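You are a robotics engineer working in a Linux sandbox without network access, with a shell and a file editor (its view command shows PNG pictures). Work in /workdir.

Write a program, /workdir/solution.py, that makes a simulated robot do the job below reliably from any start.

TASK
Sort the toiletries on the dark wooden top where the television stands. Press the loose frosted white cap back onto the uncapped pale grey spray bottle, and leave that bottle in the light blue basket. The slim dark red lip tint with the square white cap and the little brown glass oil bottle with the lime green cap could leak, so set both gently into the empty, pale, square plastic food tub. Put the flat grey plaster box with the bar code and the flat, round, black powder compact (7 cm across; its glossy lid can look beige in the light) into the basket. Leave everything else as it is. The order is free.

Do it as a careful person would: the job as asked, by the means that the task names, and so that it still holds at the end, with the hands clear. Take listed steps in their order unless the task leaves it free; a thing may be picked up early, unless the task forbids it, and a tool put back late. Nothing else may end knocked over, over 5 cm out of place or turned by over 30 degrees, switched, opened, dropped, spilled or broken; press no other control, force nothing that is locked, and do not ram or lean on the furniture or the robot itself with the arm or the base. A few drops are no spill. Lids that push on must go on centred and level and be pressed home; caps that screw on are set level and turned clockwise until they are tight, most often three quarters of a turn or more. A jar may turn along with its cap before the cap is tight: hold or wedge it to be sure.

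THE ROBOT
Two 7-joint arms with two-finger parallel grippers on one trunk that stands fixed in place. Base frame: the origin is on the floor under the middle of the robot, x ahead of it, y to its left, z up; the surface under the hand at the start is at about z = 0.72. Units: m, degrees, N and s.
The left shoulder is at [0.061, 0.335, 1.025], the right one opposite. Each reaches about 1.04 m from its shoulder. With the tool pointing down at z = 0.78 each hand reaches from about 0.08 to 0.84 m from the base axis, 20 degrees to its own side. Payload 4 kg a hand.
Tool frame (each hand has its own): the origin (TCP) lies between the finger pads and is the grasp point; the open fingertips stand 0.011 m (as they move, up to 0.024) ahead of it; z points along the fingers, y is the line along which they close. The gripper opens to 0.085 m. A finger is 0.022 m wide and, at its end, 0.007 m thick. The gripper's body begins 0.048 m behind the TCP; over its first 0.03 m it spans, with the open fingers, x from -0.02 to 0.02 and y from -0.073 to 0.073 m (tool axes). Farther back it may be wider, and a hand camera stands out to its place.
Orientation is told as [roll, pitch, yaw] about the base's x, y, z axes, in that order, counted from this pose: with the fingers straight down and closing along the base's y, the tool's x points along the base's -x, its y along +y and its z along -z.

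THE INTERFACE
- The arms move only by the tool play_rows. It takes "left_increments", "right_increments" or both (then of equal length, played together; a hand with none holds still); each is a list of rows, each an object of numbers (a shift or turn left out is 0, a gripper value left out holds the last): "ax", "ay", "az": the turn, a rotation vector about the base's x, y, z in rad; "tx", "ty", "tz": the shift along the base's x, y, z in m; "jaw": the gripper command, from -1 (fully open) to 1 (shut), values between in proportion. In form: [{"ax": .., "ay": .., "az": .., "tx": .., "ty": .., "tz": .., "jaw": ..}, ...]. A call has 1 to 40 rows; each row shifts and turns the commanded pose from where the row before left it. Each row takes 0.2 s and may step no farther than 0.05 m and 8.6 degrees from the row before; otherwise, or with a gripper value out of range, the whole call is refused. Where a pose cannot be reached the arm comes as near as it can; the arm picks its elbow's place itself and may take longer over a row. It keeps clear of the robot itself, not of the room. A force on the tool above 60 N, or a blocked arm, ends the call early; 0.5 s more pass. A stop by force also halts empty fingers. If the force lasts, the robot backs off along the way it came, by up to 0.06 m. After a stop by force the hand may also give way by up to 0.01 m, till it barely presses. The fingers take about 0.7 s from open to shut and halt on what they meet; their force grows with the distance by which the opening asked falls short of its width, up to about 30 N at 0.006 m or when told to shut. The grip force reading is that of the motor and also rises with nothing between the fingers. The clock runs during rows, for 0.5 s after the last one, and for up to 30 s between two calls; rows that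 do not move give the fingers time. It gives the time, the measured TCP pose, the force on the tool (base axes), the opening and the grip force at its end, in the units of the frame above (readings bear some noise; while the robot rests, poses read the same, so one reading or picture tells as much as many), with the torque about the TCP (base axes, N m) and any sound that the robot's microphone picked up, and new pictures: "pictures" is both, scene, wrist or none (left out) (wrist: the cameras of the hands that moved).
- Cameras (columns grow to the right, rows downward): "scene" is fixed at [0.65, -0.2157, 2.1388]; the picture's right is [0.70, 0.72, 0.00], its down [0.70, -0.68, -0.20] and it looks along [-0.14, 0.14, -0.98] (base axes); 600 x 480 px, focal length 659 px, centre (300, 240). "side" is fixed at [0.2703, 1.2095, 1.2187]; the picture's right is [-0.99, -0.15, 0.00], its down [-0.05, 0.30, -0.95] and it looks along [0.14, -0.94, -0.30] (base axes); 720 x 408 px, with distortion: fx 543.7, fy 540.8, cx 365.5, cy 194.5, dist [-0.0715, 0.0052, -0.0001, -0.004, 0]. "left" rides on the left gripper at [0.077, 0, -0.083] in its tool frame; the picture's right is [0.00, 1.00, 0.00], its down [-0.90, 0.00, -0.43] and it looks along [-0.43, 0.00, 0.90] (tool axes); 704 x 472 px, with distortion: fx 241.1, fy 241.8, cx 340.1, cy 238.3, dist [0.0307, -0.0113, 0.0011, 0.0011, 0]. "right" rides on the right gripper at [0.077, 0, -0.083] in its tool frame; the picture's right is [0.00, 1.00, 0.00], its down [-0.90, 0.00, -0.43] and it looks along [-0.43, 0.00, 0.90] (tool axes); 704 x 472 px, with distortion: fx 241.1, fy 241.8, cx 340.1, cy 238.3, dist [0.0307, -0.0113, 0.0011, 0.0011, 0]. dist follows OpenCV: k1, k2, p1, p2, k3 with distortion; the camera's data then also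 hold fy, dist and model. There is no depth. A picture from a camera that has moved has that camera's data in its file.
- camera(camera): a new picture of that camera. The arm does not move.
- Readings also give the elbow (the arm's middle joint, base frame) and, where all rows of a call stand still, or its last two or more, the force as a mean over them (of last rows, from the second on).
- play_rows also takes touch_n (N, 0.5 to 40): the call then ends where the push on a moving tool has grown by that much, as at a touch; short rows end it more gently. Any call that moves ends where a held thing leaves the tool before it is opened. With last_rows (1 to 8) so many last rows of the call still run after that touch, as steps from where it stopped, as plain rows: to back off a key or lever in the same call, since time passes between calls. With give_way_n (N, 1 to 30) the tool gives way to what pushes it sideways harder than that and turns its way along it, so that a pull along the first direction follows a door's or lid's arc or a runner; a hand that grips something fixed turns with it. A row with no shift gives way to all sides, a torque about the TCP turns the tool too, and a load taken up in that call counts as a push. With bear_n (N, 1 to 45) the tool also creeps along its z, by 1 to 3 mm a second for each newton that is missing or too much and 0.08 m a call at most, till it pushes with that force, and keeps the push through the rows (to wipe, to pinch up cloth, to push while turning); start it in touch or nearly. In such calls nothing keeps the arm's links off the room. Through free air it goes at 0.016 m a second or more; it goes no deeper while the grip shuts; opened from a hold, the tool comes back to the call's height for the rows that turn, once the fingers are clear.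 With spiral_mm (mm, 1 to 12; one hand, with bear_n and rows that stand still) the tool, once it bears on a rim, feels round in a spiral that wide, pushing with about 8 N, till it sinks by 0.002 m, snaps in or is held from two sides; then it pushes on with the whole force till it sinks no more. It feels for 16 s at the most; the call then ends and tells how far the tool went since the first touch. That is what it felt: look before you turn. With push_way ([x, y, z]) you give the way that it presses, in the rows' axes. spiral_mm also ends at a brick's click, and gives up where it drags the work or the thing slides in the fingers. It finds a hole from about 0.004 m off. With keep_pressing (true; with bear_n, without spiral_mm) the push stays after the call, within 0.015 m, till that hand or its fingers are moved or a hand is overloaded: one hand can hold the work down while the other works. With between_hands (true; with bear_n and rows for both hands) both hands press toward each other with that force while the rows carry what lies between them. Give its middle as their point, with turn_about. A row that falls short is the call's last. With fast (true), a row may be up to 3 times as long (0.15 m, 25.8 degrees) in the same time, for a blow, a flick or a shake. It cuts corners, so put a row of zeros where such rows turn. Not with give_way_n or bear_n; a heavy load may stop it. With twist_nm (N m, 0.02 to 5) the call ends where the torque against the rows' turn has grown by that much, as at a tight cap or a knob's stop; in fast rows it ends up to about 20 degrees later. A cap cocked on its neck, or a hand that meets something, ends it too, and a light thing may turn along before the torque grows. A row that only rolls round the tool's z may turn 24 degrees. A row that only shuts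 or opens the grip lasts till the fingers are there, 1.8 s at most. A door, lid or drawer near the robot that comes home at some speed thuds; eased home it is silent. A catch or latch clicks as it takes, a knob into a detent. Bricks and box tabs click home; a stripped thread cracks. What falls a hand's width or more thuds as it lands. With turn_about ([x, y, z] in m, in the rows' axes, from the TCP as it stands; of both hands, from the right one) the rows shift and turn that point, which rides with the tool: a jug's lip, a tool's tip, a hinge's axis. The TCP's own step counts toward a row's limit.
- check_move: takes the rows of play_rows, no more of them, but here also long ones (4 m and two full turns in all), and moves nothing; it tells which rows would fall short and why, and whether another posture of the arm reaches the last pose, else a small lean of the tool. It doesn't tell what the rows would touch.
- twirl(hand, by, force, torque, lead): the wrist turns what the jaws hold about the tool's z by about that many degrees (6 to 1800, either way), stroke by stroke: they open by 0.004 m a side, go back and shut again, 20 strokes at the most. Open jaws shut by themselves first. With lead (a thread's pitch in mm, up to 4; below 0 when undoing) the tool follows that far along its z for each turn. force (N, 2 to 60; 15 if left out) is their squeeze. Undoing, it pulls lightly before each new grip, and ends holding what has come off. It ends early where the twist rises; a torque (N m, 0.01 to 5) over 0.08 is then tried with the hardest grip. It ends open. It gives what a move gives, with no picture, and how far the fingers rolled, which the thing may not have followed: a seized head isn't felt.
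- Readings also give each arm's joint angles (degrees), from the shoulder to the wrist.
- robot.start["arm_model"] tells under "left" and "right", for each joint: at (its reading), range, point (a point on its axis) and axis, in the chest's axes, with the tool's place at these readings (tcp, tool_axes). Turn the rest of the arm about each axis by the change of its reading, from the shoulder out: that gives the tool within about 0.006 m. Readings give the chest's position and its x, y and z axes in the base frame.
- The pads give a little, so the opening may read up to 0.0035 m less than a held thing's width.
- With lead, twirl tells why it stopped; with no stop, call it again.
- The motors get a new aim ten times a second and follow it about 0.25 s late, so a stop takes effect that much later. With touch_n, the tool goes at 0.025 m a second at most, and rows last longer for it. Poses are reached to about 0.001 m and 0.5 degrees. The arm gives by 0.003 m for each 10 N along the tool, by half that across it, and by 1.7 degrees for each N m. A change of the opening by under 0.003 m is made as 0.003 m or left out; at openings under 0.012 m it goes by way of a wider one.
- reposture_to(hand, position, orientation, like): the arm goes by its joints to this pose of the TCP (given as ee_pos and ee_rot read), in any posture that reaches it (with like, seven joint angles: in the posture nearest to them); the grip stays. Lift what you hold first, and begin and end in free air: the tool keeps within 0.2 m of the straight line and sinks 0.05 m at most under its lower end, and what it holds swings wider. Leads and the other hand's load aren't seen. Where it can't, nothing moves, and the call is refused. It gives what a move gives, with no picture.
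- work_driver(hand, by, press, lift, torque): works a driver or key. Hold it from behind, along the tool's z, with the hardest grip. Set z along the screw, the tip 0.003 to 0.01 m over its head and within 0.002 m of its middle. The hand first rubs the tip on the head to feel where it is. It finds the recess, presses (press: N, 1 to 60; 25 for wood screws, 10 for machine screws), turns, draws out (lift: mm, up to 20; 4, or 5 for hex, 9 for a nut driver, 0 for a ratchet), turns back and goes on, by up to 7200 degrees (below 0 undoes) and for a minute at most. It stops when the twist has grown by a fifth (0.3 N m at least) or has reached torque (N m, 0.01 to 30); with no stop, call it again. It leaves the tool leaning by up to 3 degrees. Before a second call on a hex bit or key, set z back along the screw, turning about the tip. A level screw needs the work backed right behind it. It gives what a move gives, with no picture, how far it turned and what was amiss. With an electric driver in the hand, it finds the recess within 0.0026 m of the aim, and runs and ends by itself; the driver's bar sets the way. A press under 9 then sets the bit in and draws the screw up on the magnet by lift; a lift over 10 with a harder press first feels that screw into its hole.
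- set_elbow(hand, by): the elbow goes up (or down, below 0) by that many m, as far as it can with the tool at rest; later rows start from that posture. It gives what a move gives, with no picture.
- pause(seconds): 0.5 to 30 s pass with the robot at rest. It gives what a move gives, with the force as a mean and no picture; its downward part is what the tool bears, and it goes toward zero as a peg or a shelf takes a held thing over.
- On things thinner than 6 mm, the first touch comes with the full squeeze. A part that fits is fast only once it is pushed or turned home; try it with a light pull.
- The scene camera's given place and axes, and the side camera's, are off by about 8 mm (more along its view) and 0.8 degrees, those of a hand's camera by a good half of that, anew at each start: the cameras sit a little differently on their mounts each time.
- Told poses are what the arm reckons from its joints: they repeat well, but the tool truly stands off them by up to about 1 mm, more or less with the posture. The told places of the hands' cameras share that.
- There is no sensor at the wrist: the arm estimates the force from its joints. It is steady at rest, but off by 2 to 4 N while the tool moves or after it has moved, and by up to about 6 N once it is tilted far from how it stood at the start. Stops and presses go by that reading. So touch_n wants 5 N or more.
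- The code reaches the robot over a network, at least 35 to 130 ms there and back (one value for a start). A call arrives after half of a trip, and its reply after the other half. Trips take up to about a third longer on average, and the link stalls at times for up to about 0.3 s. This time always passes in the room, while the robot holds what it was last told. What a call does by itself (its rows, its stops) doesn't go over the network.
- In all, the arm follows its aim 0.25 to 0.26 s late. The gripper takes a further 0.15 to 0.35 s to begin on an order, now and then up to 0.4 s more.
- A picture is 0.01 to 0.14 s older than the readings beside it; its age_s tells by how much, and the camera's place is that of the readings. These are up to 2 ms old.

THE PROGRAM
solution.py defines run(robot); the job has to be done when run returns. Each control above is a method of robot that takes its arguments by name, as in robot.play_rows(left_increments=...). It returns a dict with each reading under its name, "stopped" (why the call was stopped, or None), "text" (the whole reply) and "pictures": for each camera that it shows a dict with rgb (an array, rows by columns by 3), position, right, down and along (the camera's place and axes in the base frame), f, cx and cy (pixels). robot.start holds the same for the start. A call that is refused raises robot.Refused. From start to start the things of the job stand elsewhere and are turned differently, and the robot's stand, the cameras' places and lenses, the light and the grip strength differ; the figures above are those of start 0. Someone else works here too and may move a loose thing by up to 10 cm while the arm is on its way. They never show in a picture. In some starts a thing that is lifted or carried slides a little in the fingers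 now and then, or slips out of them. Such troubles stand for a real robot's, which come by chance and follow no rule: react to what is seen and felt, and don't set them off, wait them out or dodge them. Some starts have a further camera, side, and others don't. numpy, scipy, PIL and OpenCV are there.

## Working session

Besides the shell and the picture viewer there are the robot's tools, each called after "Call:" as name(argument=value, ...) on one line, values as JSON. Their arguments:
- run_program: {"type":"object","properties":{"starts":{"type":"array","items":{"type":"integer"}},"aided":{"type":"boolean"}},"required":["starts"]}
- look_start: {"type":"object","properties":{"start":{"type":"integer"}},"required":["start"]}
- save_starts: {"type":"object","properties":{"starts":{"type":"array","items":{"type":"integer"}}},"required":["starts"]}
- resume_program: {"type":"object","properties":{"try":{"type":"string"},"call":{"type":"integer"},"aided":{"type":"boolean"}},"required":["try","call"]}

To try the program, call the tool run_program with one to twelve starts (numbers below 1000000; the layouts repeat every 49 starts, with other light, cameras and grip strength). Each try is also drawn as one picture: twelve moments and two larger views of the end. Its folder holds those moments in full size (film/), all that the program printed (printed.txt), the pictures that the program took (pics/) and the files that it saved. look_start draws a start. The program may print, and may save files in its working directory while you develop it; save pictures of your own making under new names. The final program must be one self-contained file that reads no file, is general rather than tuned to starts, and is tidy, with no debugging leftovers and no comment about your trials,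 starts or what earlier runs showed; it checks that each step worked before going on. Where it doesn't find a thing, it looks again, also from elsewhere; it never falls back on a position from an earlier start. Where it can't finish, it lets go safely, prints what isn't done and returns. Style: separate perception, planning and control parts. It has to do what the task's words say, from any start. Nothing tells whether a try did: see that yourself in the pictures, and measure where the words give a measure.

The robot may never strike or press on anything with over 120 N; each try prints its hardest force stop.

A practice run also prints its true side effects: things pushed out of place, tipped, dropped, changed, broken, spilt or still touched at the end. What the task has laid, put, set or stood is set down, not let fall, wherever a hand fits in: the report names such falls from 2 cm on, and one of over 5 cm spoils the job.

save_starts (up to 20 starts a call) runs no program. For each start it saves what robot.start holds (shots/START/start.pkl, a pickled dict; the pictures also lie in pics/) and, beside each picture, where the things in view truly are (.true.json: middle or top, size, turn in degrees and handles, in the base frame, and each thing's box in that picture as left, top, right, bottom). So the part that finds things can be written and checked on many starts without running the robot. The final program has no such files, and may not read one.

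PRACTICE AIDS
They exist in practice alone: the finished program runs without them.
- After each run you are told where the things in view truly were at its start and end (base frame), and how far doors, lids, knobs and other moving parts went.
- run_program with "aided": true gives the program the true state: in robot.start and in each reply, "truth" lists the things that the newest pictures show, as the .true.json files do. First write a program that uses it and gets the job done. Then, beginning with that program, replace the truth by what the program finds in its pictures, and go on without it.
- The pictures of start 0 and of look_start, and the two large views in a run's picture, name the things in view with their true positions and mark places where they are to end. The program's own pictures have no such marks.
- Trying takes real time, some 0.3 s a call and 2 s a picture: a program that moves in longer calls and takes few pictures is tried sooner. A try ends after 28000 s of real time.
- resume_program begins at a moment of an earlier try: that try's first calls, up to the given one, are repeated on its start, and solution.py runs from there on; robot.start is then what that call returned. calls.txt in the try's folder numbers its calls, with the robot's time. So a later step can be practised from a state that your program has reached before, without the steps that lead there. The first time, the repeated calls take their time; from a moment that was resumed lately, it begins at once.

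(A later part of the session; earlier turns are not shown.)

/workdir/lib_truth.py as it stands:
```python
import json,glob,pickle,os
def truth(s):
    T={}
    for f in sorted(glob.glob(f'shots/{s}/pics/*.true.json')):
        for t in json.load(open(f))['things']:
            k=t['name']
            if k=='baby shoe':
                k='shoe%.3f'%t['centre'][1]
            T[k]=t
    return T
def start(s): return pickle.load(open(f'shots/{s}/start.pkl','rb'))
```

```bash
cd /workdir && cat src/c_planning.py
```

```text
# ======================================================================================
# Planning: reach, clearance and paths
# ======================================================================================

SHOULDERS = {"left": np.array([0.06, 0.33, 1.025]), "right": np.array([0.06, -0.33, 1.025])}
UPPER_ARM, FOREARM, WRIST_TO_TCP = 0.4208, 0.3143, 0.3095
HEADINGS = np.arange(0.0, 360.0, 10.0)
PATH_STEP, PATH_TURN = 0.01, 2.0


def tool_axes(heading, lean):
    """Fingers down with the camera toward `heading`, then the tips swung that way by `lean`."""
    heading, lean = np.broadcast_arrays(heading, np.radians(lean))
    ahead, cos, sin = way(heading), np.cos(lean)[..., None], np.sin(lean)[..., None]
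    x, z = cos * ahead + sin * UP, sin * ahead - cos * UP
    return np.stack([x, np.cross(z, x), z], -1)


def posture(side, tool):
    """With the elbow up: the wrist's distance from the shoulder, its three angles and the elbow."""
    fingers = tool.R[..., 2]
    to_wrist = tool.p - WRIST_TO_TCP * fingers - SHOULDERS[side]
    reach, out = np.linalg.norm(to_wrist, axis=-1), unit(to_wrist)
    hinge = unit(np.cross(UP, out))
    cos = np.clip((UPPER_ARM ** 2 + reach ** 2 - FOREARM ** 2) / (2 * UPPER_ARM * reach), -1, 1)[..., None]
    elbow = UPPER_ARM * (cos * out + np.sqrt(1 - cos ** 2) * np.cross(out, hinge))
    forearm = unit(to_wrist - elbow)
    wrist_hinge = unit(np.cross(forearm, fingers))
    bend = np.degrees(np.arccos(np.clip(np.sum(forearm * fingers, -1), -1, 1)))
    return (reach, signed_angle(hinge, wrist_hinge, forearm), bend,
            signed_angle(-wrist_hinge, tool.R[..., 1], fingers), elbow + SHOULDERS[side])


def strain(side, tool):
    """About 0 in an easy posture, growing toward the joints' ends, infinite beyond them."""
    reach, twist, bend, roll, _ = posture(side, tool)
    twist, roll = np.abs(twist), np.abs(roll)
    cost = (ramp(reach, 0.64, 0.72) ** 2 + 2 * ramp(reach, 0.42, 0.3) ** 2 + 2 * ramp(bend, 45, 15) ** 2
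            + ramp(bend, 85, 110) ** 2 + ramp(twist, 20, 75) ** 2 + 2 * ramp(roll, 80, 160) ** 2)
    possible = (reach > 0.3) & (reach < 0.722) & (bend > 15) & (bend < 110) & (twist < 75) & (roll < 160)
    return np.where(possible, cost, np.inf)


@lru_cache(None)
def hand_balls(opening):
    """Centres and radii of balls, in the tool frame, that stand for the hand and its camera."""
    balls = []
    for half, corners in hand_links(opening):
        for a, b in zip(corners, corners[1:] + corners[:1]):
            n = int(np.ceil(np.hypot(a[0] - b[0], a[1] - b[1]) / 0.011))
            balls += [(x, *c, 0.0) for c in np.linspace(a, b, n, endpoint=False) for x in (-half, 0, half)]
    balls += [(0.0, 0.0, z, 0.047) for z in np.arange(-0.115, -0.34, -0.035)]
    balls += [(0.082, 0.0, -0.095, 0.032), (0.05, 0.0, -0.125, 0.03), (0.065, 0.0, -0.175, 0.04)]
    return np.array(balls)[:, :3], np.array(balls)[:, 3]


def load_points(thing):
    """Points round the foot of a thing, in its own frame."""
    return np.vstack([outline(*thing.footprint, 0.008)[0], np.zeros(3)])


def outside(thing, local):
    """How far points, given in a thing's frame, lie outside its footprint."""
    length, width, corner = thing.footprint
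    x, y = np.abs(local[..., 0]) - length / 2 + corner, np.abs(local[..., 1]) - width / 2 + corner
    return np.hypot(np.maximum(x, 0), np.maximum(y, 0)) + np.minimum(np.maximum(x, y), 0) - corner


def distance_to(thing, pose, points):
    """Signed distance to a thing and the space under it; of a container, only the wall counts."""
    local = (points - pose.p) @ pose.R
    across, above = outside(thing, local), local[..., 2] - thing.height
    if thing.rim:
        across = np.maximum(across, WALL_SLOPE * np.minimum(above, 0) - thing.rim - across)
    return np.hypot(np.maximum(across, 0), np.maximum(above, 0)) + np.minimum(np.maximum(across, above), 0)


class Room:
    """What is known of the room: the top's edge, the things of the job and the relief of the rest.

    Until there is a relief, only the space high above the front of the top counts as free.
    """

    def __init__(self, edge):
        self.edge = edge
        self.things = {}
        self.grid = self.relief = self.distances = None

    def depth(self, points):
        return (points - self.edge.p) @ self.edge.R[:, 0]

    def along(self, points):
        return (points - self.edge.p) @ self.edge.R[:, 1]

    def strip(self, middle, span, depth, cell):
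        """A grid from just before the edge to this depth, and `span` to both sides of `middle`."""
        corner = Pose(np.array([-0.045, middle - span, 0.0]), np.eye(3))
        return Grid(self.edge @ corner, (round((depth + 0.045) / cell), round(2 * span / cell)), cell)

    def set_relief(self, grid, relief, wall):
        """Keep the relief without the things of the job, which may move, and with the wall."""
        places = grid.places(TOP)
        relief = np.where(self.depth(places) > -0.02, relief, TOP)
        taken_out = np.zeros(grid.shape, bool)
        for thing, pose in self.things.items():
            across = outside(thing, (places - pose.p) @ pose.R)
            own = (across < 0.008) & (relief < pose.p[2] + thing.height + 0.015)
            taken_out |= own & (across > -thing.rim - 0.009) if thing.rim else own
        relief[taken_out] = TOP
        relief = np.where(ndimage.maximum_filter(taken_out, 7), ndimage.grey_opening(relief, 3), relief)
        relief[np.arange(grid.shape[0])[:, None] >= wall] = np.inf
        levels = TOP + grid.cell * np.arange(64)
        solid = (relief[..., None] > levels - grid.cell / 2) & (relief[..., None] > TOP + 0.0075)
        distances = ndimage.distance_transform_edt(~solid) - ndimage.distance_transform_edt(solid)
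        self.grid, self.relief = grid, relief
        self.distances = (grid.cell * (distances - 0.5 * np.sign(distances))).astype(np.float32)

    def foot_height(self, point):
        """The height of the floor that a thing at this point stands on."""
        return TOP + FLOOR * any(self.contains(container, point) for container in (BASKET, TUB))

    def contains(self, container, point):
        return container in self.things and outside(container, self.things[container].inverse().apply(point[None]))[0] < 0

    def surface(self, points):
        """The height of whatever lies under these points, the containers aside."""
        heights = ndimage.map_coordinates(self.relief, np.moveaxis(self.grid.index(points), -1, 0),
                                          order=0, mode="nearest")
        for thing, pose in self.things.items():
            if not thing.rim:
                top = pose.p + thing.height * pose.R[:, 2]
                covered = outside(thing, (points - top) * [1, 1, 0] @ about_z(pose.yaw)) < 0.004
                heights = np.where(covered, np.maximum(heights, top[2]), heights)
        return heights

    def gaps(self, points, ignore=()):
        """The distance of each point from everything but the bare top."""
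        if self.distances is None:
            return np.minimum(0.2 - self.depth(points), points[..., 2] - TOP - 0.14)
        cells = [*np.moveaxis(self.grid.index(points), -1, 0), (points[..., 2] - TOP) / self.grid.cell]
        gaps = ndimage.map_coordinates(self.distances, cells, order=1, mode="nearest")
        flat = points.reshape(-1, 3)
        low, high = flat.min(0), flat.max(0)
        for thing, pose in self.things.items():
            near = np.linalg.norm(np.clip(pose.p, low, high) - pose.p) < thing.height + thing.footprint[0] / 2 + 0.04
            if near and thing not in ignore:
                gaps = np.minimum(gaps, distance_to(thing, pose, points))
        return gaps

    def hand_gaps(self, tools, opening, ignore=()):
        """The least distance of the fingers, and of the rest of the hand, from the room."""
        centres, radii = hand_balls(round(opening, 3))
        points = tools.apply(centres)
        gaps = self.gaps(points, ignore) - radii
        gaps[points[..., 2] - radii < TOP + 0.001] = -1.0
        fingers = centres[:, 2] > -0.035
        return gaps[..., fingers].min(-1), gaps[..., ~fingers].min(-1)

    def crowding(self, tools, opening, ignore=()):
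        """0 where the hand has plenty of room, growing as it gets tight, infinite where it would touch."""
        fingers, body = self.hand_gaps(tools, opening, ignore)
        cost = 3 * ramp(fingers, 0.014, 0.0) ** 2 + 4 * ramp(body, 0.025, 0.0) ** 2
        return np.where((fingers > 0.0005) & (body > 0.003), cost, np.inf)


def cheapest(costs, extra, limit=np.inf):
    """The index and total of the least cost + extra(indices), asking `extra` as seldom as can be."""
    order, best = np.argsort(costs), None
    for i in range(0, len(order), 48):
        batch = order[i:i + 48][costs[order[i:i + 48]] < limit]
        if not len(batch):
            break
        totals = costs[batch] + extra(batch)
        if totals.min() < limit:
            best, limit = batch[totals.argmin()], totals.min()
    return best, limit


def straight(side, start, end, roll=None):
    """Poses in small steps from start to end, turning the way that keeps the wrist in its range."""
    swing_axis = np.cross(start.R[:, 2], end.R[:, 2])
    swing = unit(swing_axis) * np.arctan2(np.linalg.norm(swing_axis), start.R[:, 2] @ end.R[:, 2])
    turn = signed_angle(Rotation.from_rotvec(swing).apply(start.R[:, 1]), end.R[:, 1], end.R[:, 2])
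    if roll is None:
        roll = posture(side, start)[3]
    if abs(turn) > 5:
        turn += 360 * np.round((posture(side, end)[3] - roll - turn) / 360)
    n = int(max(1, np.ceil(np.linalg.norm(end.p - start.p) / PATH_STEP),
                np.ceil(np.hypot(turn, np.degrees(np.linalg.norm(swing))) / PATH_TURN)))
    part = np.arange(1, n + 1)[:, None] / n
    turns = Rotation.from_rotvec(part * swing) * Rotation.from_rotvec(part * start.R[:, 2] * np.radians(turn))
    return Pose(start.p + part * (end.p - start.p), turns.as_matrix() @ start.R)


def taut(heights):
    """The lowest curve over these heights that has no dips."""
    hull = [0]
    for i in range(1, len(heights)):
        while len(hull) > 1 and ((heights[hull[-1]] - heights[hull[-2]]) * (i - hull[-2])
                                 <= (heights[i] - heights[hull[-2]]) * (hull[-1] - hull[-2])):
            hull.pop()
        hull.append(i)
    return np.interp(np.arange(len(heights)), hull, heights[hull])


def plan_path(room, side, start, end, opening, roll=None, hold=None, margin=0.02):
    """Legs from start to end: straight up, across as low as is safe, and straight down."""
    line = straight(side, start, end, roll)
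    line = Pose(np.vstack([start.p, line.p]), np.concatenate([start.R[None], line.R]))
    ignore = (hold.thing,) if hold else ()

    def clearance(tools):
        gap = np.minimum(*room.hand_gaps(tools, opening, ignore))
        if hold:
            foot = (tools @ hold.pose).apply(load_points(hold.thing))
            gap = np.minimum(gap, np.minimum(room.gaps(foot, ignore), foot[..., 2] - TOP).min(-1))
        return gap

    if clearance(line[-1:])[0] < 0:
        raise OutOfReach(f"no room for the {side} hand")
    arch = np.sin(np.linspace(0, np.pi, len(line.p)))[:, None] ** 0.7 if len(line.p) > 2 else 0.0
    for bulge in (0.0, 0.03, 0.06, 0.1, 0.15):
        base = line.shifted(-bulge * np.nan_to_num(arch) * room.edge.R[:, 0])
        low, high = np.zeros(len(base.p)), np.maximum(TOP + 0.33 - base.p[:, 2], 0)
        most = clearance(base.shifted(high[:, None] * UP))
        if most.min() < min(0.015, most[0], max(most[-1], 0.004)) - 0.001:
            continue
        wanted = np.minimum(margin, most - 0.001)
        high[clearance(base) >= wanted] = 0.0
        for _ in range(6):
            half = (low + high) / 2
            clear = clearance(base.shifted(half[:, None] * UP)) >= wanted
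            low, high = np.where(clear, low, half), np.where(clear, half, high)
        across = base.shifted((taut(ndimage.maximum_filter1d(high, 3) + base.p[:, 2]) - base.p[:, 2])[:, None] * UP)
        reach = posture(side, across)[0]
        if reach.min() > 0.26 and reach.max() < 0.732:
            return straight(side, start, across[0]), refined(across), straight(side, across[-1], end)
    raise OutOfReach(f"no free way for the {side} hand")


def refined(path):
    """The same path from its second pose on, with poses put in where its steps are long."""
    parts = [(path.p[i - 1] + (path.p[i] - path.p[i - 1]) * k / n, path.R[i])
             for i in range(1, len(path.p))
             for n in [max(1, int(np.ceil(np.linalg.norm(path.p[i] - path.p[i - 1]) / 0.012)))]
             for k in range(1, n + 1)]
    return Pose(*map(np.array, zip(*parts)))


def plan_view(room, side, camera_place, target, heading, limit=3.0):
    """The tool pose that shows the target best from about this place; None if there is none."""
    headings, leans, pulls = (a.ravel() for a in np.meshgrid(HEADINGS, np.arange(5.0, 56, 8), [0, 0.04, 0.08, 0.12]))
    axes = tool_axes(headings, leans)
    places = camera_place + pulls[:, None] * unit((SHOULDERS[side] - camera_place) * [1, 1, 0])
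    tools = Pose(places - axes @ CAMERA_MOUNT.p, axes)
    seen = (tools @ CAMERA_MOUNT).inverse().apply(target[None])[:, 0]
    across, down = seen[:, 0] / seen[:, 2], seen[:, 1] / seen[:, 2]
    costs = (strain(side, tools) + 15 * pulls + 2 * across ** 2 + 4 * (down + 0.15) ** 2
             + 0.8 * (1 - way(headings) @ way(heading)))
    costs[(np.abs(across) > 0.8) | (down > 0.25) | (down < -0.7)] = np.inf
    best, _ = cheapest(costs, lambda i: np.where(np.minimum(*room.hand_gaps(tools[i], FULL_OPENING)) > 0.02,
                                                 0.0, np.inf), limit)
    return None if best is None else tools[best]


def plan_stations(room, sides, middle, span):
    """For each arm, the places along the edge that it is to look from, the middle ones first."""
    alongs = middle + np.arange(-span, span + 0.01, 0.06)
    places = room.edge.apply(np.column_stack([np.full(len(alongs), 0.08), alongs, np.zeros(len(alongs))]))
    distances = {side: np.linalg.norm(places - SHOULDERS[side], axis=1) for side in sides}
    nearest, stations = np.min(list(distances.values()), 0), {}
    for side in sides:
        count = np.count_nonzero(distances[side] == nearest)
        if count >= 3:
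            own = np.sort(alongs[np.argsort(distances[side] - nearest, kind="stable")[:max(count, 6)]])
            stations[side] = own if abs(own[0] - middle) <= abs(own[-1] - middle) else own[::-1]
    return stations


def plan_survey_view(room, side, along, number):
    """One of a row of viewing poses that zigzags along the edge."""
    depth = (0.04, 0.13)[number % 2]
    place, target = room.edge.apply(np.array([[depth, along, TOP + 0.31], [0.11 + depth / 2, along, TOP]]))
    return plan_view(room, side, place, target, room.edge.yaw + (-35, 0, 35)[number % 3])


def gap_to_line(points, a, b):
    part = np.clip((points - a) @ (b - a) / ((b - a) @ (b - a)), 0, 1)
    return np.linalg.norm(points - a - part[..., None] * (b - a), axis=-1)


def plan_parking(room, side, now, keep_free):
    """A resting pose high over or before the top's edge, away from the other arm's way to these places."""
    bearings, radii = (a.ravel() for a in np.meshgrid(np.arange(-70.0, 81, 10), [0.3, 0.36, 0.42]))
    tools = Pose(SHOULDERS[side] + radii[:, None] * way(bearings), tool_axes(bearings, 0.0))
    flat, other = np.array([1.0, 1.0, 0.0]), SHOULDERS[HANDS[side == "left"]]
    gap = np.min([gap_to_line(tools.p * flat, other * flat, p * flat) for p in keep_free], 0)
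    depth = room.depth(tools.p)
    costs = 10 * ramp(gap, 0.3, 0.0) + 3 * ramp(depth, 0.0, 0.1) + 3 * (0.42 - radii) + np.linalg.norm(tools.p - now.p, axis=1)
    costs[(depth > 0.09) | (np.minimum(*room.hand_gaps(tools, FULL_OPENING)) < 0.03)] = np.inf
    return tools[costs.argmin()] if np.isfinite(costs.min()) else now


# ======================================================================================
# Planning: where to take hold, and where to put things
# ======================================================================================

@dataclass(frozen=True)
class Hold:
    """How a thing sits in the fingers."""
    thing: Thing
    width: float
    pose: Pose          # the thing's frame in the tool's

    @property
    def wide(self):
        return min(self.width + 2 * self.thing.play, FULL_OPENING)

    @property
    def tight(self):
        return self.width - self.thing.squeeze

    @property
    def loose(self):
        return self.width + 0.009

    def tool_at(self, thing_pose):
        return thing_pose @ self.pose.inverse()

    def found_at(self, tool, thing_pose):
        """This hold as it comes out when the fingers close on the thing, which centres and squares it."""
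        seen = tool.inverse() @ thing_pose
        return replace(self, pose=Pose(seen.p * [1, 0, 1], self.pose.R))


@dataclass(frozen=True)
class Spots:
    """Places for the foot of a thing, each with its cost."""
    places: np.ndarray
    costs: np.ndarray


def holds_for(thing):
    """The ways to hold a standing thing from above, each with its cost."""
    sides = [(0.0, thing.footprint[1])]
    if thing.symmetry == 180:
        sides.append((90.0, thing.footprint[0]))
    leans = (0.0, 8.0, 16.0, 24.0, 31.0, 38.0, 45.0, -10.0, -20.0)
    offsets = (0.0,) if thing.round else (0.0, 0.004, -0.004)
    for (heading, width), lean, offset, (rank, height) in product(sides, leans, offsets, enumerate(thing.grips)):
        axes = tool_axes(heading, lean)
        pad_end = np.array([offset - 0.004 * np.clip(lean / 20, -1, 1), 0.0, fingertip(width)])
        cost = 0.35 * rank + (lean / 30) ** 2 + 0.2 * (lean < 0) + 60 * abs(offset)
        yield Hold(thing, width, Pose(height * UP - axes @ pad_end, axes).inverse()), cost


def turned(places, yaws):
    """Upright poses for every pair of place and yaw."""
    axes = np.array([about_z(yaw) for yaw in yaws])
    return Pose(np.repeat(places, len(yaws), 0), np.tile(axes, (len(places), 1, 1)))


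def working_strain(side, tools):
    return np.maximum(strain(side, tools), strain(side, tools.shifted(0.07 * UP)))


def plan_place(room, side, hold, spots, limit=np.inf):
    """The best pose to leave the held thing in, and its cost; no pose if there is none under the limit."""
    poses = turned(spots.places, HEADINGS)
    tools, ignore = hold.tool_at(poses), (hold.thing, BOTTLE) if hold.thing is CAP else (hold.thing,)

    def tightness(i):
        foot = poses[i].shifted(0.008 * UP).apply(load_points(hold.thing))
        fits = (room.gaps(foot, ignore).min(-1) > 0.002) | (hold.thing is CAP)
        return np.where(fits, room.crowding(tools[i], hold.loose, ignore), np.inf)

    best, cost = cheapest(np.repeat(spots.costs, len(HEADINGS)) + working_strain(side, tools), tightness, limit)
    return (None if best is None else poses[best]), cost


def plan_grasp(room, thing, spots, sides):
    """The arm, the hold and the turned pose of the thing that suit both taking and placing it."""
    pose = room.things[thing]
    poses = turned(pose.p[None], HEADINGS if thing.round else pose.yaw + np.arange(0, 360, thing.symmetry))
    options = []
    for side, (hold, cost) in product(sides, holds_for(thing)):
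        tools = hold.tool_at(poses)
        best, cost = cheapest(cost + working_strain(side, tools), lambda i: room.crowding(tools[i], hold.wide, (thing,)))
        if best is not None:
            options.append((cost, side, hold, poses[best]))
    choice, least = None, np.inf
    for cost, side, hold, pose in sorted(options, key=lambda option: option[0]):
        place, place_cost = plan_place(room, side, hold, spots, least - cost)
        if place is not None:
            choice, least = (side, hold, pose, place), cost + place_cost
    if choice is None:
        raise Trouble(f"no way to take and place the {thing.name}")
    return choice


def tub_spots(room, thing):
    """The four quarters of the tub's floor, those far from what stands there first."""
    places = room.things[TUB].apply(0.019 * way(np.arange(45.0, 360, 90)) + FLOOR * UP)
    others = [room.things[t].p for t in (OIL, TINT) if t is not thing and t in room.things]
    return Spots(places, sum((10 * ramp(np.linalg.norm(places - p, axis=1), 0.034, 0.02) for p in others), np.zeros(4)))


def basket_spots(room, thing, leave_room):
    """Low places in the basket where a flat thing is borne by what lies there, with no hole to slide into."""
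    basket, radius = room.things[BASKET], max(thing.top[:2]) / 2
    x, y = np.meshgrid(np.arange(-0.084, 0.085, 0.004), np.arange(-0.052, 0.053, 0.004))
    local = np.column_stack([x.ravel(), y.ravel(), np.zeros(x.size)])
    local = local[outside(BASKET, local) < -thing.top[1] / 2 - BASKET.rim - 0.008]
    disc = np.vstack([r * way(np.arange(0.0, 360, 0.2 / r)) for r in np.arange(radius + 0.016, 0.002, -0.004)])
    places, heights = basket.apply(local), room.surface(basket.apply(local[:, None] + disc))
    under = np.linalg.norm(disc, axis=1) < radius + 0.001
    places[:, 2] = np.maximum(np.percentile(heights[:, under], 99, axis=1), TOP + FLOOR)
    off_wall = outside(BASKET, local[:, None] + disc) < -BASKET.rim - 0.012
    holes = np.mean(off_wall * ramp(places[:, 2:] - heights, 0.04, 0.07), axis=1)
    sticks_out = ramp(places[:, 2] - TOP - BASKET.height, -0.004, 0.004)
    costs = 150 * (places[:, 2] - TOP) + 30 * holes + 20 * sticks_out
    if leave_room:
        apart = np.linalg.norm((places[:, None] - places)[..., :2], axis=-1) > 2 * radius
        costs = costs + np.where(apart, costs, costs.min() + 20).min(1)
    order = np.argsort(costs)[:120]
    return Spots(places[order], costs[order] - costs.min())


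def plan_press(room, sides, top):
    """The arm and pose in which shut fingertips rest on this point from above."""
    headings, leans = (a.ravel() for a in np.meshgrid(HEADINGS, [0.0, 6.0, 12.0]))
    axes = tool_axes(headings, leans)
    tools = Pose(top - fingertip(0.0) * axes[..., 2], axes)
    options = [(cheapest(working_strain(side, tools) + leans / 3,
                         lambda i: room.crowding(tools[i], 0.0, (CAP, BOTTLE))), side) for side in sides]
    (best, _), side = min(options, key=lambda option: option[0][1])
    if best is None:
        raise Trouble("no way to press the cap")
    return side, tools[best]
```

```bash
cd /workdir && cat src/d_control.py src/e_job.py
```

```text
# ======================================================================================
# Control
# ======================================================================================

def jaw_command(opening):
    return float(np.clip(1 - 2 * opening / FULL_OPENING, -1, 1))


def rows_along(start, path, stride):
    """Rows for play_rows that lead from `start` through every stride-th pose of the path."""
    count = len(path.p)
    rows, last = [], start
    for i in np.round(np.linspace(0, count, int(np.ceil(count / stride)) + 1)[1:]).astype(int) - 1:
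        turn = Rotation.from_matrix(path.R[i] @ last.R.T).as_rotvec()
        rows.append(dict(zip(("tx", "ty", "tz", "ax", "ay", "az"), map(float, (*(path.p[i] - last.p), *turn)))))
        last = path[i]
    return rows


class Arm:
    """One arm: its latest readings, what it holds, and its moves."""

    def __init__(self, robot, side):
        self.robot, self.side = robot, side
        self.reply = robot.start
        self.mount_error = None
        self.hold = None
        self.snapped = False

    def read(self, name):
        return self.reply[f"{self.side}_{name}"]

    @property
    def pose(self):
        turn = Rotation.from_euler("xyz", self.read("ee_rot"), degrees=True).as_matrix()
        return Pose(np.array(self.read("ee_pos"), float), turn @ FINGERS_DOWN)

    @property
    def opening(self):
        return self.read("opening")

    @property
    def roll(self):
        return self.read("joint angles")[6] * (1 if self.side == "left" else -1)

    def picture(self):
        view = View(self.side, self.robot.camera(camera=self.side)["pictures"][self.side], self.opening)
        view.remount(self.mount_error)
        return view

    def play(self, rows, **options):
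        """Play rows; gives why they were stopped, if so. Raises Trouble if the load is lost."""
        self.reply = self.robot.play_rows(**{f"{self.side}_increments": rows}, **options)
        self.snapped |= any("heard" in line and "snap" in line for line in self.reply["text"].splitlines())
        if self.hold and not self.feels(self.hold):
            thing, self.hold = self.hold.thing, None
            raise Trouble(f"the {thing.name} slipped out of the fingers")
        return self.reply["stopped"]

    def feels(self, hold):
        return self.read("finger_force") > 4 and -0.006 < self.opening - hold.width < 0.005

    def check_reach(self, rows):
        if "fall short" in self.robot.check_move(**{f"{self.side}_increments": rows})["text"]:
            raise OutOfReach(f"the {self.side} arm cannot follow the path")

    def follow(self, path, stride=4):
        """Move through free air along the path."""
        rows = rows_along(self.pose, path, stride)
        for i in range(0, len(rows), 40):
            self.check_reach(rows[i:i + 40])
            if self.play(rows[i:i + 40]):
                raise Trouble(f"the {self.side} arm was stopped: {self.reply['stopped']}")

    def go(self, end, stride=2):
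        self.follow(straight(self.side, self.pose, end, self.roll), stride)

    def settle(self, target, tolerance=0.0005):
        """Go to a pose close by, correcting until the readings agree with it."""
        for _ in range(5):
            if np.linalg.norm(target.p - self.pose.p) < tolerance:
                return
            self.play(rows_along(self.pose, straight(self.side, self.pose, target, self.roll), 1))

    def lower_to(self, z, step=0.002):
        """Go straight down to this height; tells whether something was touched on the way."""
        while self.pose.p[2] > z + 0.0015:
            drop = min(self.pose.p[2] - z, 40 * step)
            count = int(np.ceil(drop / step - 1e-6))
            rows, before = [{"tz": -drop / count}] * count, self.pose.p[2]
            self.check_reach(rows)
            if self.play(rows, touch_n=5):
                return True
            if drop < 40 * step or before - self.pose.p[2] < drop / 2:
                break
        return False

    def raise_elbow(self):
        """Bring the elbow back up if it has sagged."""
        sag = posture(self.side, self.pose)[4][2] - self.read("elbow")[2]
        if sag > 0.035:
            self.reply = self.robot.set_elbow(hand=self.side, by=float(sag))

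    def open_to(self, opening):
        self.hold = None
        if abs(opening - self.opening) > 0.002:
            self.play([{"jaw": jaw_command(opening)}])

    def grip(self, hold):
        self.play([{"jaw": jaw_command(hold.tight)}])
        if not self.feels(hold):
            self.open_to(hold.wide)
            raise Trouble(f"the fingers did not close on the {hold.thing.name}")
        self.hold = hold

    def press_until_snap(self, most):
        """Push straight down, a little harder each time, till something snaps or at `most` newtons."""
        start, resting = self.pose.p, self.read("ft_force")[2]
        for _ in range(24):
            if self.snapped or self.read("ft_force")[2] - resting > most:
                break
            drift = 0.7 * (start - self.pose.p)
            if self.play([{"tx": float(drift[0]), "ty": float(drift[1]), "tz": -0.002}]):
                break
        return self.snapped


# ======================================================================================
# The job
# ======================================================================================

ATTEMPTS = 4
SURE = 0.5              # the least score at which a sighting counts
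STILL = 0.006           # a thing that is seen farther than this from its place has been moved


class Workplace:
    """The arms and what they know of the room: looking round and getting about."""

    def __init__(self, robot):
        self.arms = {side: Arm(robot, side) for side in HANDS}
        views = [View(camera, picture, robot.start.get(f"{camera}_opening"))
                 for camera, picture in robot.start["pictures"].items() if camera != "side"]
        self.room = Room(find_front_edge(views))
        self.middle = find_blue_patch(views, self.room.edge)

    @property
    def sides(self):
        """The arms whose cameras are known well enough to work by."""
        return [side for side, arm in self.arms.items() if arm.mount_error is not None]

    def travel(self, arm, end):
        rise, across, sink = plan_path(self.room, arm.side, arm.pose, end, arm.opening, arm.roll, arm.hold)
        if np.linalg.norm(rise.p[-1] - arm.pose.p) > 0.003:
            arm.follow(rise, 2)
        arm.follow(across)
        if np.linalg.norm(end.p - across.p[-1]) > 0.003:
            arm.follow(sink, 2)
        arm.raise_elbow()

    def make_way(self, arm, places):
        """Park the other arm clear of this one's way to the places."""
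        other = self.arms[HANDS[arm.side == "left"]]
        parking = plan_parking(self.room, other.side, other.pose, [arm.pose.p, *places])
        if np.linalg.norm(parking.p - other.pose.p) > 0.03:
            self.travel(other, parking)

    def draw_back(self):
        """Bring both hands level to the front of the top, where it is safe to turn them."""
        for arm in self.arms.values():
            depth = self.room.depth(arm.pose.p)
            if depth > 0.04:
                arm.go(arm.pose.shifted((0.03 - depth) * self.room.edge.R[:, 0]), 4)

    def take_pictures(self, span):
        """Pictures of the top from a row of places along its edge."""
        room, views = self.room, []
        for side, stations in plan_stations(room, HANDS, self.middle, span).items():
            arm, own = self.arms[side], []
            self.make_way(arm, room.edge.apply(np.array([[0.1, stations[0], 0], [0.1, stations[-1], 0]])))
            arm.open_to(FULL_OPENING)
            for number, along in enumerate(stations):
                tool = plan_survey_view(room, side, along, number)
                if tool is not None:
                    with suppress(OutOfReach):
                        self.travel(arm, tool)
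                        own.append(arm.picture())
                if room.relief is None and len(views + own) == 2:
                    room.edge = find_front_edge(views + own)
            if arm.mount_error is None:
                arm.mount_error = find_mount_error(own)
            if arm.mount_error is not None:
                for view in own:
                    view.remount(arm.mount_error)
                views += own
        if not views:
            raise Trouble("the top could not be seen")
        return views

    def survey(self, wanted, span=0.48):
        """Look the whole top over, find the wanted things on it and measure the relief of the rest."""
        room, views = self.room, self.take_pictures(span)
        room.edge = find_front_edge(views)
        coarse, fine = (room.strip(self.middle, span + 0.22, 0.38, cell) for cell in (0.003, 0.0015))
        wall = find_wall(views, coarse)
        if wall is None:
            raise Trouble("the television could not be seen")
        reachable = np.arange(fine.shape[0])[:, None] < 2 * np.resize(wall.repeat(2), fine.shape[1]) - 8
        for thing in wanted:
            self.search(thing, views, fine, reachable)
        room.set_relief(coarse, find_relief(views, coarse), wall)
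        if BASKET in room.things:
            self.middle = room.along(room.things[BASKET].p)

    def search(self, thing, views, grid, within=True):
        """Note where these pictures show a standing thing, or that they don't; tells which."""
        self.room.things.pop(thing, None)
        found = sightings(thing, views, grid, TOP + FLOOR / 2, within)
        if found and found[0].score > SURE:
            pose = found[0].pose
            foot = TOP if thing.rim else self.room.foot_height(pose.p)
            self.room.things[thing] = fit_outline(thing, Pose(at_height(pose.p, foot), pose.R), views)[0]
        return thing in self.room.things

    def confirm(self, thing, view):
        """Whether the view shows the thing about where it was; if so, its pose is put right."""
        last = self.room.things[thing]
        seen = examine(thing, last, [view], reach=0.004)
        if seen.support < SURE or level_distance(seen.pose.p, last.p) > STILL:
            return False
        self.room.things[thing] = seen.pose
        return True

    def look(self, arm):
        """A picture of the room, with the held thing masked."""
        view = arm.picture()
        if arm.hold:
            thing = arm.hold.thing
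            foot = load_points(thing)
            view.hide((arm.pose @ arm.hold.pose).apply(np.vstack([foot, foot + thing.height * UP])), 4)
        return view

    def look_around(self, arm, thing):
        """Find a thing again that is no longer where it was, from a few places above."""
        last, views = self.room.things[thing], []
        lowest = (arm.pose @ arm.hold.pose).p[2] if arm.hold else arm.pose.p[2] - 0.025
        high = arm.pose.shifted(max(TOP + 0.17 - lowest, 0.0) * UP)
        for shift in ((0.0, 0.0, 0.0), (-0.05, 0.05, 0.0), (-0.05, -0.05, 0.0)):
            with suppress(OutOfReach):
                self.travel(arm, high.shifted(self.room.edge.R @ shift))
                views.append(self.look(arm))
        grid = Grid.around(last.p, 0.14 + thing.top[0] / 2, 0.0015)
        if not self.search(thing, views, grid, np.linalg.norm((grid.places(0.0) - last.p)[..., :2], axis=-1) < 0.13):
            self.room.things[thing] = last
            raise Trouble(f"the {thing.name} is no longer where it was")


class Job:
    """The steps of the job, each with its check."""

    def __init__(self, robot):
        self.place = Workplace(robot)
        self.room, self.arms = self.place.room, self.place.arms
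        self.done = set()

    def spots_for(self, thing):
        if thing is CAP:
            return Spots(self.room.things[BOTTLE].p[None] + CAP_SEAT * UP, np.zeros(1))
        if GOALS[thing] is TUB:
            return tub_spots(self.room, thing)
        return basket_spots(self.room, thing, leave_room=not self.done & {COMPACT, PLASTERS})

    def reach_for(self, arm, hold, pose):
        """Bring the open fingers down round a thing, looking on the way; False if it has been moved."""
        thing, room = hold.thing, self.room
        tool = hold.tool_at(pose)
        over = pose.p[2] + thing.height - tool.p[2] + fingertip(hold.wide) + 0.012
        self.place.travel(arm, tool.shifted((over + 0.04) * UP))
        arm.open_to(hold.wide)
        for above in (over, 0.0, None):
            before = room.things[thing]
            if not self.place.confirm(thing, arm.picture()):
                return False
            tool = room.things[thing] @ before.inverse() @ tool
            if above is None:
                return True
            arm.settle(Pose(at_height(tool.p, arm.pose.p[2]), tool.R), 0.0008)
            if arm.lower_to(tool.p[2] + above, 0.004) and arm.pose.p[2] > tool.p[2] + 0.003:
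                return False

    def take(self, thing):
        """Pick the thing up; gives the arm that holds it."""
        for _ in range(ATTEMPTS):
            side, hold, pose, goal = plan_grasp(self.room, thing, self.spots_for(thing), self.place.sides)
            arm = self.arms[side]
            self.place.make_way(arm, [pose.p, goal.p])
            self.room.things[thing] = pose
            if self.reach_for(arm, hold, pose):
                arm.grip(hold.found_at(arm.pose, self.room.things[thing]))
                self.place.confirm(thing, arm.picture())
                return arm
            self.place.look_around(arm, thing)
        raise Trouble(f"the fingers did not get round the {thing.name}")

    def carry(self, arm):
        """Bring the held thing over its goal; gives the tool's pose with the thing set down."""
        thing, room = arm.hold.thing, self.room
        goal = GOALS[thing]
        for _ in range(ATTEMPTS):
            pose, _ = plan_place(room, arm.side, arm.hold, self.spots_for(thing))
            if pose is None:
                raise Trouble(f"no room for the {thing.name}")
            before = room.things[goal]
            tool = arm.hold.tool_at(pose)
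            above = max(before.p[2] + goal.height + 0.025 - pose.p[2], 0.025)
            aside = -0.065 * unit(tool.R[:, 0] * [1, 1, 0]) if thing is CAP else 0.0
            self.place.travel(arm, tool.shifted(above * UP + aside))
            if self.place.confirm(goal, self.place.look(arm)):
                return room.things[goal] @ before.inverse() @ tool
            self.place.look_around(arm, goal)
        raise Trouble(f"the {goal.name} keeps moving")

    def release(self, arm):
        """Let go of what is held, and rise clear of it."""
        hold, tool = arm.hold, arm.pose
        pose = self.room.things[hold.thing] = tool @ hold.pose
        arm.open_to(hold.loose)
        arm.go(tool.shifted((pose.p[2] + hold.thing.height + 0.055 - tool.p[2]) * UP))

    def put(self, thing):
        """Move a thing into its container."""
        arm = self.take(thing)
        tool = self.carry(arm)
        arm.settle(Pose(at_height(tool.p, arm.pose.p[2]), tool.R), 0.001)
        touched = arm.lower_to(tool.p[2] + 0.012, 0.004) or arm.lower_to(tool.p[2] - 0.035)
        self.release(arm)
        self.place.look(arm)

    def seat_cap(self, arm, tool):
        """Lower the held cap over the bottle's neck, feeling round for it where it catches."""
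        self.place.travel(arm, tool.shifted(0.04 * UP))
        arm.settle(tool.shifted(0.04 * UP))
        arm.lower_to(tool.p[2] + 0.014, 0.004)
        for shift in SEARCH_PATTERN:
            arm.settle(Pose(at_height(tool.p + shift, max(arm.pose.p[2] + 0.003, tool.p[2] + 0.013)), tool.R), 0.0004)
            arm.lower_to(tool.p[2] - 0.004)
            if arm.pose.p[2] < tool.p[2] + 0.0045:
                return
        raise Trouble("the cap does not go over the bottle's neck")

    def press_cap(self):
        top = self.room.things[BOTTLE].p + (CAP_SEAT + CAP.height) * UP
        side, tool = plan_press(self.room, self.place.sides, top)
        arm = self.arms[side]
        self.place.make_way(arm, [top])
        self.place.travel(arm, tool.shifted(0.03 * UP))
        arm.open_to(0.0)
        arm.snapped = False
        arm.settle(tool.shifted(0.015 * UP))
        arm.lower_to(tool.p[2] - 0.006)
        home = arm.press_until_snap(48)
        arm.go(arm.pose.shifted(0.05 * UP))
        if not home:
            raise Trouble("the cap did not snap on")

    def cap_bottle(self):
        arm = self.take(CAP)
        self.seat_cap(arm, self.carry(arm))
        self.release(arm)
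        self.press_cap()

    def run(self):
        self.place.draw_back()
        self.place.survey(THINGS)
        for thing in GOALS:
            with suppress(Trouble):
                self.cap_bottle() if thing is CAP else self.put(thing)
                self.done.add(thing)
            for arm in self.arms.values():
                if arm.hold:
                    return
                arm.picture()
        for arm in self.arms.values():
            self.place.travel(arm, plan_parking(self.room, arm.side, arm.pose, [self.room.things[BASKET].p]))


GOALS = {CAP: BOTTLE, OIL: TUB, TINT: TUB, COMPACT: BASKET, PLASTERS: BASKET}
SEARCH_PATTERN = np.vstack([np.zeros(3), 0.0014 * way(np.arange(0.0, 360, 60)), 0.0028 * way(np.arange(0.0, 360, 30))])


def run(robot):
    Job(robot).run()
```

```bash
cd /workdir && cat dev/debug.py dev/util.py dev/ed.py dev/pic.py dev/tmp.py; ls runs; cat start0/pics/000_right.json
```

```text
# ---- development only: logging against the truth ----
import traceback as _tb, pickle as _pk, time as _time
_NAMES={'basket':'plastic basket','tub':'food box','spray bottle':'face mist bottle button','cap':'face mist bottle cap','lip tint':'lip tint cap','oil bottle':'hair oil bottle','plaster box':'plaster box','powder compact':'powder compact'}
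_truth={}; _clock=[0.0]; _npic=[0]; _log=[]; _meta=[]; _job=[]
def _p(*a):
    _log.append(' '.join(map(str,('%5.1f'%_clock[0],)+a)))
def _mm(v): return np.round(np.asarray(v)*1000,1).tolist()
class _Robot:
    def __init__(s,r):
        s._r=r; s.Refused=r.Refused; s.start=r.start; s.n=0
        for t in r.start.get('truth',[]): _truth[t['name']]=t
    def __getattr__(s,k):
        f=getattr(s._r,k)
        def call(**a):
            r=f(**a); s.n+=1; _npic[0]+=k=='camera'
            if k=='camera': _meta.append(dict(call=s.n,side=a['camera'],truth=r.get('truth'),**{n:_job[0].arms[a['camera']].read(n) for n in ('opening','joint angles','elbow','ee_pos','ee_rot')}))
            _clock[0]=r.get('time_s',_clock[0])
            for t in r.get('truth',[]) or []:
                o=_truth.get(t['name'])
                if t['name']!='baby shoe': _truth[t['name']]=t
            x=[l for l in r['text'].split('\n') if l and 'as much as was asked' not in l and not l.startswith(('stops so far','left_','right_','chest','time','left joints','right joints'))]
            if k=='check_move':
                if 'fall short' in r['text']: _p('   CHECK',r['text'][:260])
            elif x and k!='camera': _p('   X#%d'%s.n,k,' | '.join(x)[:110])
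            return r
        return call
def _err(thing,pose):
    t=_truth.get(_NAMES[thing.name])
    if not t: return 'no truth'
    h={'lip tint':0.08,'spray bottle':0.125,'powder compact':0.0055}.get(thing.name,thing.height/2)
    return 'err %s tilt %s'%(_mm(pose.p+h*pose.R[:,2]-t['centre']),t.get('tilt'))
def _wrap(cls,name,after):
    f=getattr(cls,name)
    def g(s,*a,**k):
        r=f(s,*a,**k); after(s,r,*a,**k); return r
    setattr(cls,name,g)
_examine=examine; _last=[None]
def examine(*a,**k):
    _last[0]=_examine(*a,**k); return _last[0]
def _desc(arm):
    t=arm.pose; return '%s %s h%d l%d q%s F%s o%.4f/%.0f'%(arm.side[0],np.round(t.p,4).tolist(),t.yaw,round(np.degrees(np.arcsin(t.R[2,0]))),np.round(arm.read('joint angles')[4:]).astype(int).tolist(),arm.read('ft_force'),arm.opening,arm.read('finger_force'))
_wrap(Workplace,'search',lambda s,r,thing,*a,**k:_p('search',thing.name,r and _err(thing,s.room.things[thing])))
_wrap(Workplace,'confirm',lambda s,r,thing,*a,**k:_p('confirm#%d'%_npic[0],thing.name,r,'%.2f %.2f'%(_last[0].support,_last[0].likeness),_err(thing,_last[0].pose)))
_wrap(Workplace,'look',lambda s,r,arm:arm.hold and _p('  in hand#%d'%_npic[0],_err(arm.hold.thing,arm.pose@arm.hold.pose)))
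_wrap(Arm,'lower_to',lambda s,r,z,*a:_p('  lower %.4f'%z,r,_desc(s)))
_wrap(Arm,'grip',lambda s,r,h:_p('  grip',_desc(s)))
_wrap(Arm,'press_until_snap',lambda s,r,m:_p('  press',r,_desc(s)))
_wrap(Workplace,'__init__',lambda s,r,*a:_job.append(s))
def _tr(name):
    t=_truth.get(_NAMES[name]); return t and (t['centre'],t.get('yaw'),t.get('tilt'))
_wrap(Job,'put',lambda s,r,thing:_p('PUT',thing.name,_tr(thing.name),'released',np.round(s.room.things[thing].p,3),'in basket',_mm((s.room.things[BASKET].inverse()@s.room.things[thing]).p[:2])))
_wrap(Workplace,'confirm',lambda s,r,thing,view:s.arms[view.camera].hold and s.arms[view.camera].hold.thing is thing and _p('  tool frame',_mm((s.arms[view.camera].pose.inverse()@_last[0].pose).p),_mm(s.arms[view.camera].hold.pose.p)))
_init=Trouble.__init__
def _trouble(s,*a): _p('!!',type(s).__name__,*a); Exception.__init__(s,*a)
Trouble.__init__=_trouble
_run=run
def run(robot):
    try: _run(_Robot(robot))
    except Exception: _p(_tb.format_exc()); print(_tb.format_exc()[-400:])
    _pk.dump(dict(meta=_meta,errors={h:(a.mount_error.p,a.mount_error.R) for h,a in _job[0].arms.items() if a.mount_error}),open('meta.pkl','wb'))
    open('log.txt','w').write('\n'.join(_log)+'\n')
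    print('t=%.0f'%_clock[0],[l for l in _log if '!!' in l][:6])
import sys; sys.path.insert(0,'/workdir')
from sol_dev import *
from lib_truth import *
from dev.mont import mont
def start_views(st):
    return [View(c,p,st.get(c+'_opening')) for c,p in st['pictures'].items()]
def world(T):
    b=T['plastic basket']; R=about_z(b['yaw']+103.); return Pose(np.array([*b['centre'][:2],0])-R@[0.46,-0.117,0],R)
import glob,pickle,os,time,json
from dev.cam import load
NAMES={BASKET.name:'plastic basket',TUB.name:'food box',BOTTLE.name:'face mist bottle',CAP.name:'face mist bottle cap',TINT.name:'lip tint',OIL.name:'hair oil bottle',PLASTERS.name:'plaster box',COMPACT.name:'powder compact'}
ALL=[BASKET,TUB,BOTTLE,CAP,TINT,OIL,PLASTERS,COMPACT]
def survey(d,calib=True):
    s=int(d.split('start')[1])%49
    V=[View(f.split('_')[-1][:-4],load(f),0.085) for f in sorted(glob.glob(d+'/pics/*.png')) if f.endswith(('left.png','right.png')) and '/000_' not in f]
    c=d+'/calib.pkl'
    if calib:
        if not os.path.exists(c):
            E={h:find_mount_error([v for v in V if v.camera==h]) for h in HANDS}
            pickle.dump({h:(e.p,e.R) for h,e in E.items() if e},open(c,'wb'))
        E=pickle.load(open(c,'rb'))
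        for v in V:
            if v.camera in E: v.remount(Pose(*E[v.camera]))
    T=truth(s); W=world(T)
    P={}
    for t in ALL:
        k=NAMES[t.name]
        if k in T: P[t.name]=Pose(np.array([*T[k]['centre'][:2],TOP+0.003*(t in(BOTTLE,TINT))]),about_z(float(T[k]['yaw'])))
        else: P[t.name]=W@Pose(np.array([0.52,-0.29,TOP]),np.eye(3)) if t is CAP else None
    return V,P,W
def room_of(d):
    V,P,W=survey(d); e=find_front_edge(V); m=find_blue_patch(V,e); room=Room(e)
    room.things={t:P[t.name] for t in ALL if P[t.name]}
    g=room.strip(m,0.7,0.38,0.003); c=d+'/relief.npy'
    if not os.path.exists(c): np.save(c,find_relief(V,g))
    wall=find_wall(V,g); room.set_relief(g,np.load(c),wall)
    return room,V,W,wall
from dev.pic import files
def run_views(d,idx,opening=0.085):
    M=pickle.load(open(d+'/meta.pkl','rb')); F=files(d); V=[]
    for i in idx:
        m=M['meta'][i-1]; v=View(m['side'],load(F[i]),m.get('opening') or opening)
        e=M['errors'].get(m['side']); v.remount(Pose(*e) if e else None); V.append(v)
    return V
def true_poses(d):
    s=int(d.split('start')[1])%49; T=truth(s); W=world(T); P={}
    for t in ALL:
        k=NAMES[t.name]
        P[t]=Pose(np.array([*T[k]['centre'][:2],TOP+0.003*(t in(BOTTLE,TINT))]),about_z(float(T[k]['yaw']))) if k in T else W@Pose(np.array([0.52,-0.29,TOP]),np.eye(3)) if t is CAP else None
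    return P,W
def sub(f,a,b,n=1):
    s=open(f).read(); assert s.count(a)>=1,(f,a); open(f,'w').write(s.replace(a,b) if n==0 else s.replace(a,b,n))
def between(f,a,b,new):
    s=open(f).read(); i=s.index(a); j=s.index(b,i) if b else len(s); open(f,'w').write(s[:i]+new+s[j:])
A,B,C,D,J=['src/'+n+'.py' for n in ('a_common','b_perception','c_planning','d_control','e_job')]
import sys,glob
from dev.mont import mont
def files(d): return [None]+sorted(f for f in glob.glob(d+'/pics/*.png') if '/000_' not in f and f.endswith(('left.png','right.png','scene.png')))
if __name__=='__main__':
    F=files(sys.argv[1]); mont([F[int(n)] for n in sys.argv[2:]],'pics/m.png',2 if len(sys.argv)<9 else 3,s=1.0 if len(sys.argv)<9 else 0.7)
from dev.util import *
ims=[]
NM={'face mist bottle cap':CAP,'hair oil bottle':OIL}
for s in (1,4,14,41):
    d=f'runs/016_start{s}'; M=pickle.load(open(d+'/meta.pkl','rb'))['meta']
    for i,m in enumerate(M):
        if i and abs(m['opening']-M[i-1]['opening'])>0.008 and m['call']-M[i-1]['call']==2 and m['opening']<0.04:
            tool=Pose(np.array(m['ee_pos']),Rotation.from_euler('xyz',m['ee_rot'],degrees=True).as_matrix()@FINGERS_DOWN)
            for t in m['truth']:
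                if t['name'] in NM and np.linalg.norm(np.array(t['centre'])-tool.p)<0.04:
                    th=NM[t['name']]; b=[x for x in M[i-1]['truth'] if x['name']==t['name']][0]
                    v0,v=run_views(d,[i,i+1]); p=Pose(at_height(t['centre'],TOP),np.eye(3))
                    e0,e=examine(th,p,[v0]),examine(th,p,[v])
                    f=lambda q:round(1000*tool.inverse().apply(np.array([q]))[0,1],1)
                    print(s,m['side'][0],th.name,'true y before/after',f(b['centre']),f(t['centre']),'tilt',t['tilt'],'seen',f(e0.pose.p),f(e.pose.p),'%.2f %.2f'%(e0.support,e.support),'tool-vs-view',np.round(1000*(tool.inverse()@v.tool).p,1))
                    im=v.rgb[:,:,::-1].copy(); im=np.uint8(255*(im/255)**0.6); im=cv2.resize(im,None,fx=2,fy=2,interpolation=cv2.INTER_CUBIC)
                    y=m['opening']/2; z=fingertip(m['opening'])
                    for sg in(-1,1):
                        q=v.project(tool.apply(np.array([[0.011,sg*y,z],[-0.011,sg*y,z],[-0.011,sg*y,z-0.038],[0.011,sg*y,z-0.038]])))
                        cv2.polylines(im,[np.int32(q*2+0.5)],True,(0,255,0),1)
                    for q in v.project(e.pose.apply(th.edges(0.003)[0])): cv2.circle(im,tuple(np.int32(q*2+0.5).tolist()),1,(0,0,255),-1)
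                    ims.append(im[420:780,520:860])
mont(ims,'pics/m.png',4)
004_start0
005_start0
006_start0
007_start0
008_start0
009_start0
010_start0
011_start0
011_start11
011_start20
012_start0
013_start1
013_start12
013_start14
013_start35
013_start4
013_start41
014_start0
015_start1
015_start12
015_start14
015_start35
015_start4
015_start41
016_start1
016_start14
016_start4
016_start41
{"position": [0.4138, -0.2333, 1.1277], "right": [0.0007, 1.0, 0.0029], "down": [0.9016, -0.0019, 0.4326], "along": [0.4326, 0.0024, -0.9016], "f": 241.1, "cx": 340.1, "cy": 238.3, "fy": 241.8, "dist": [0.0307, -0.0113, 0.0011, 0.0011, 0], "model": "radial", "age_s": 0.031}
```

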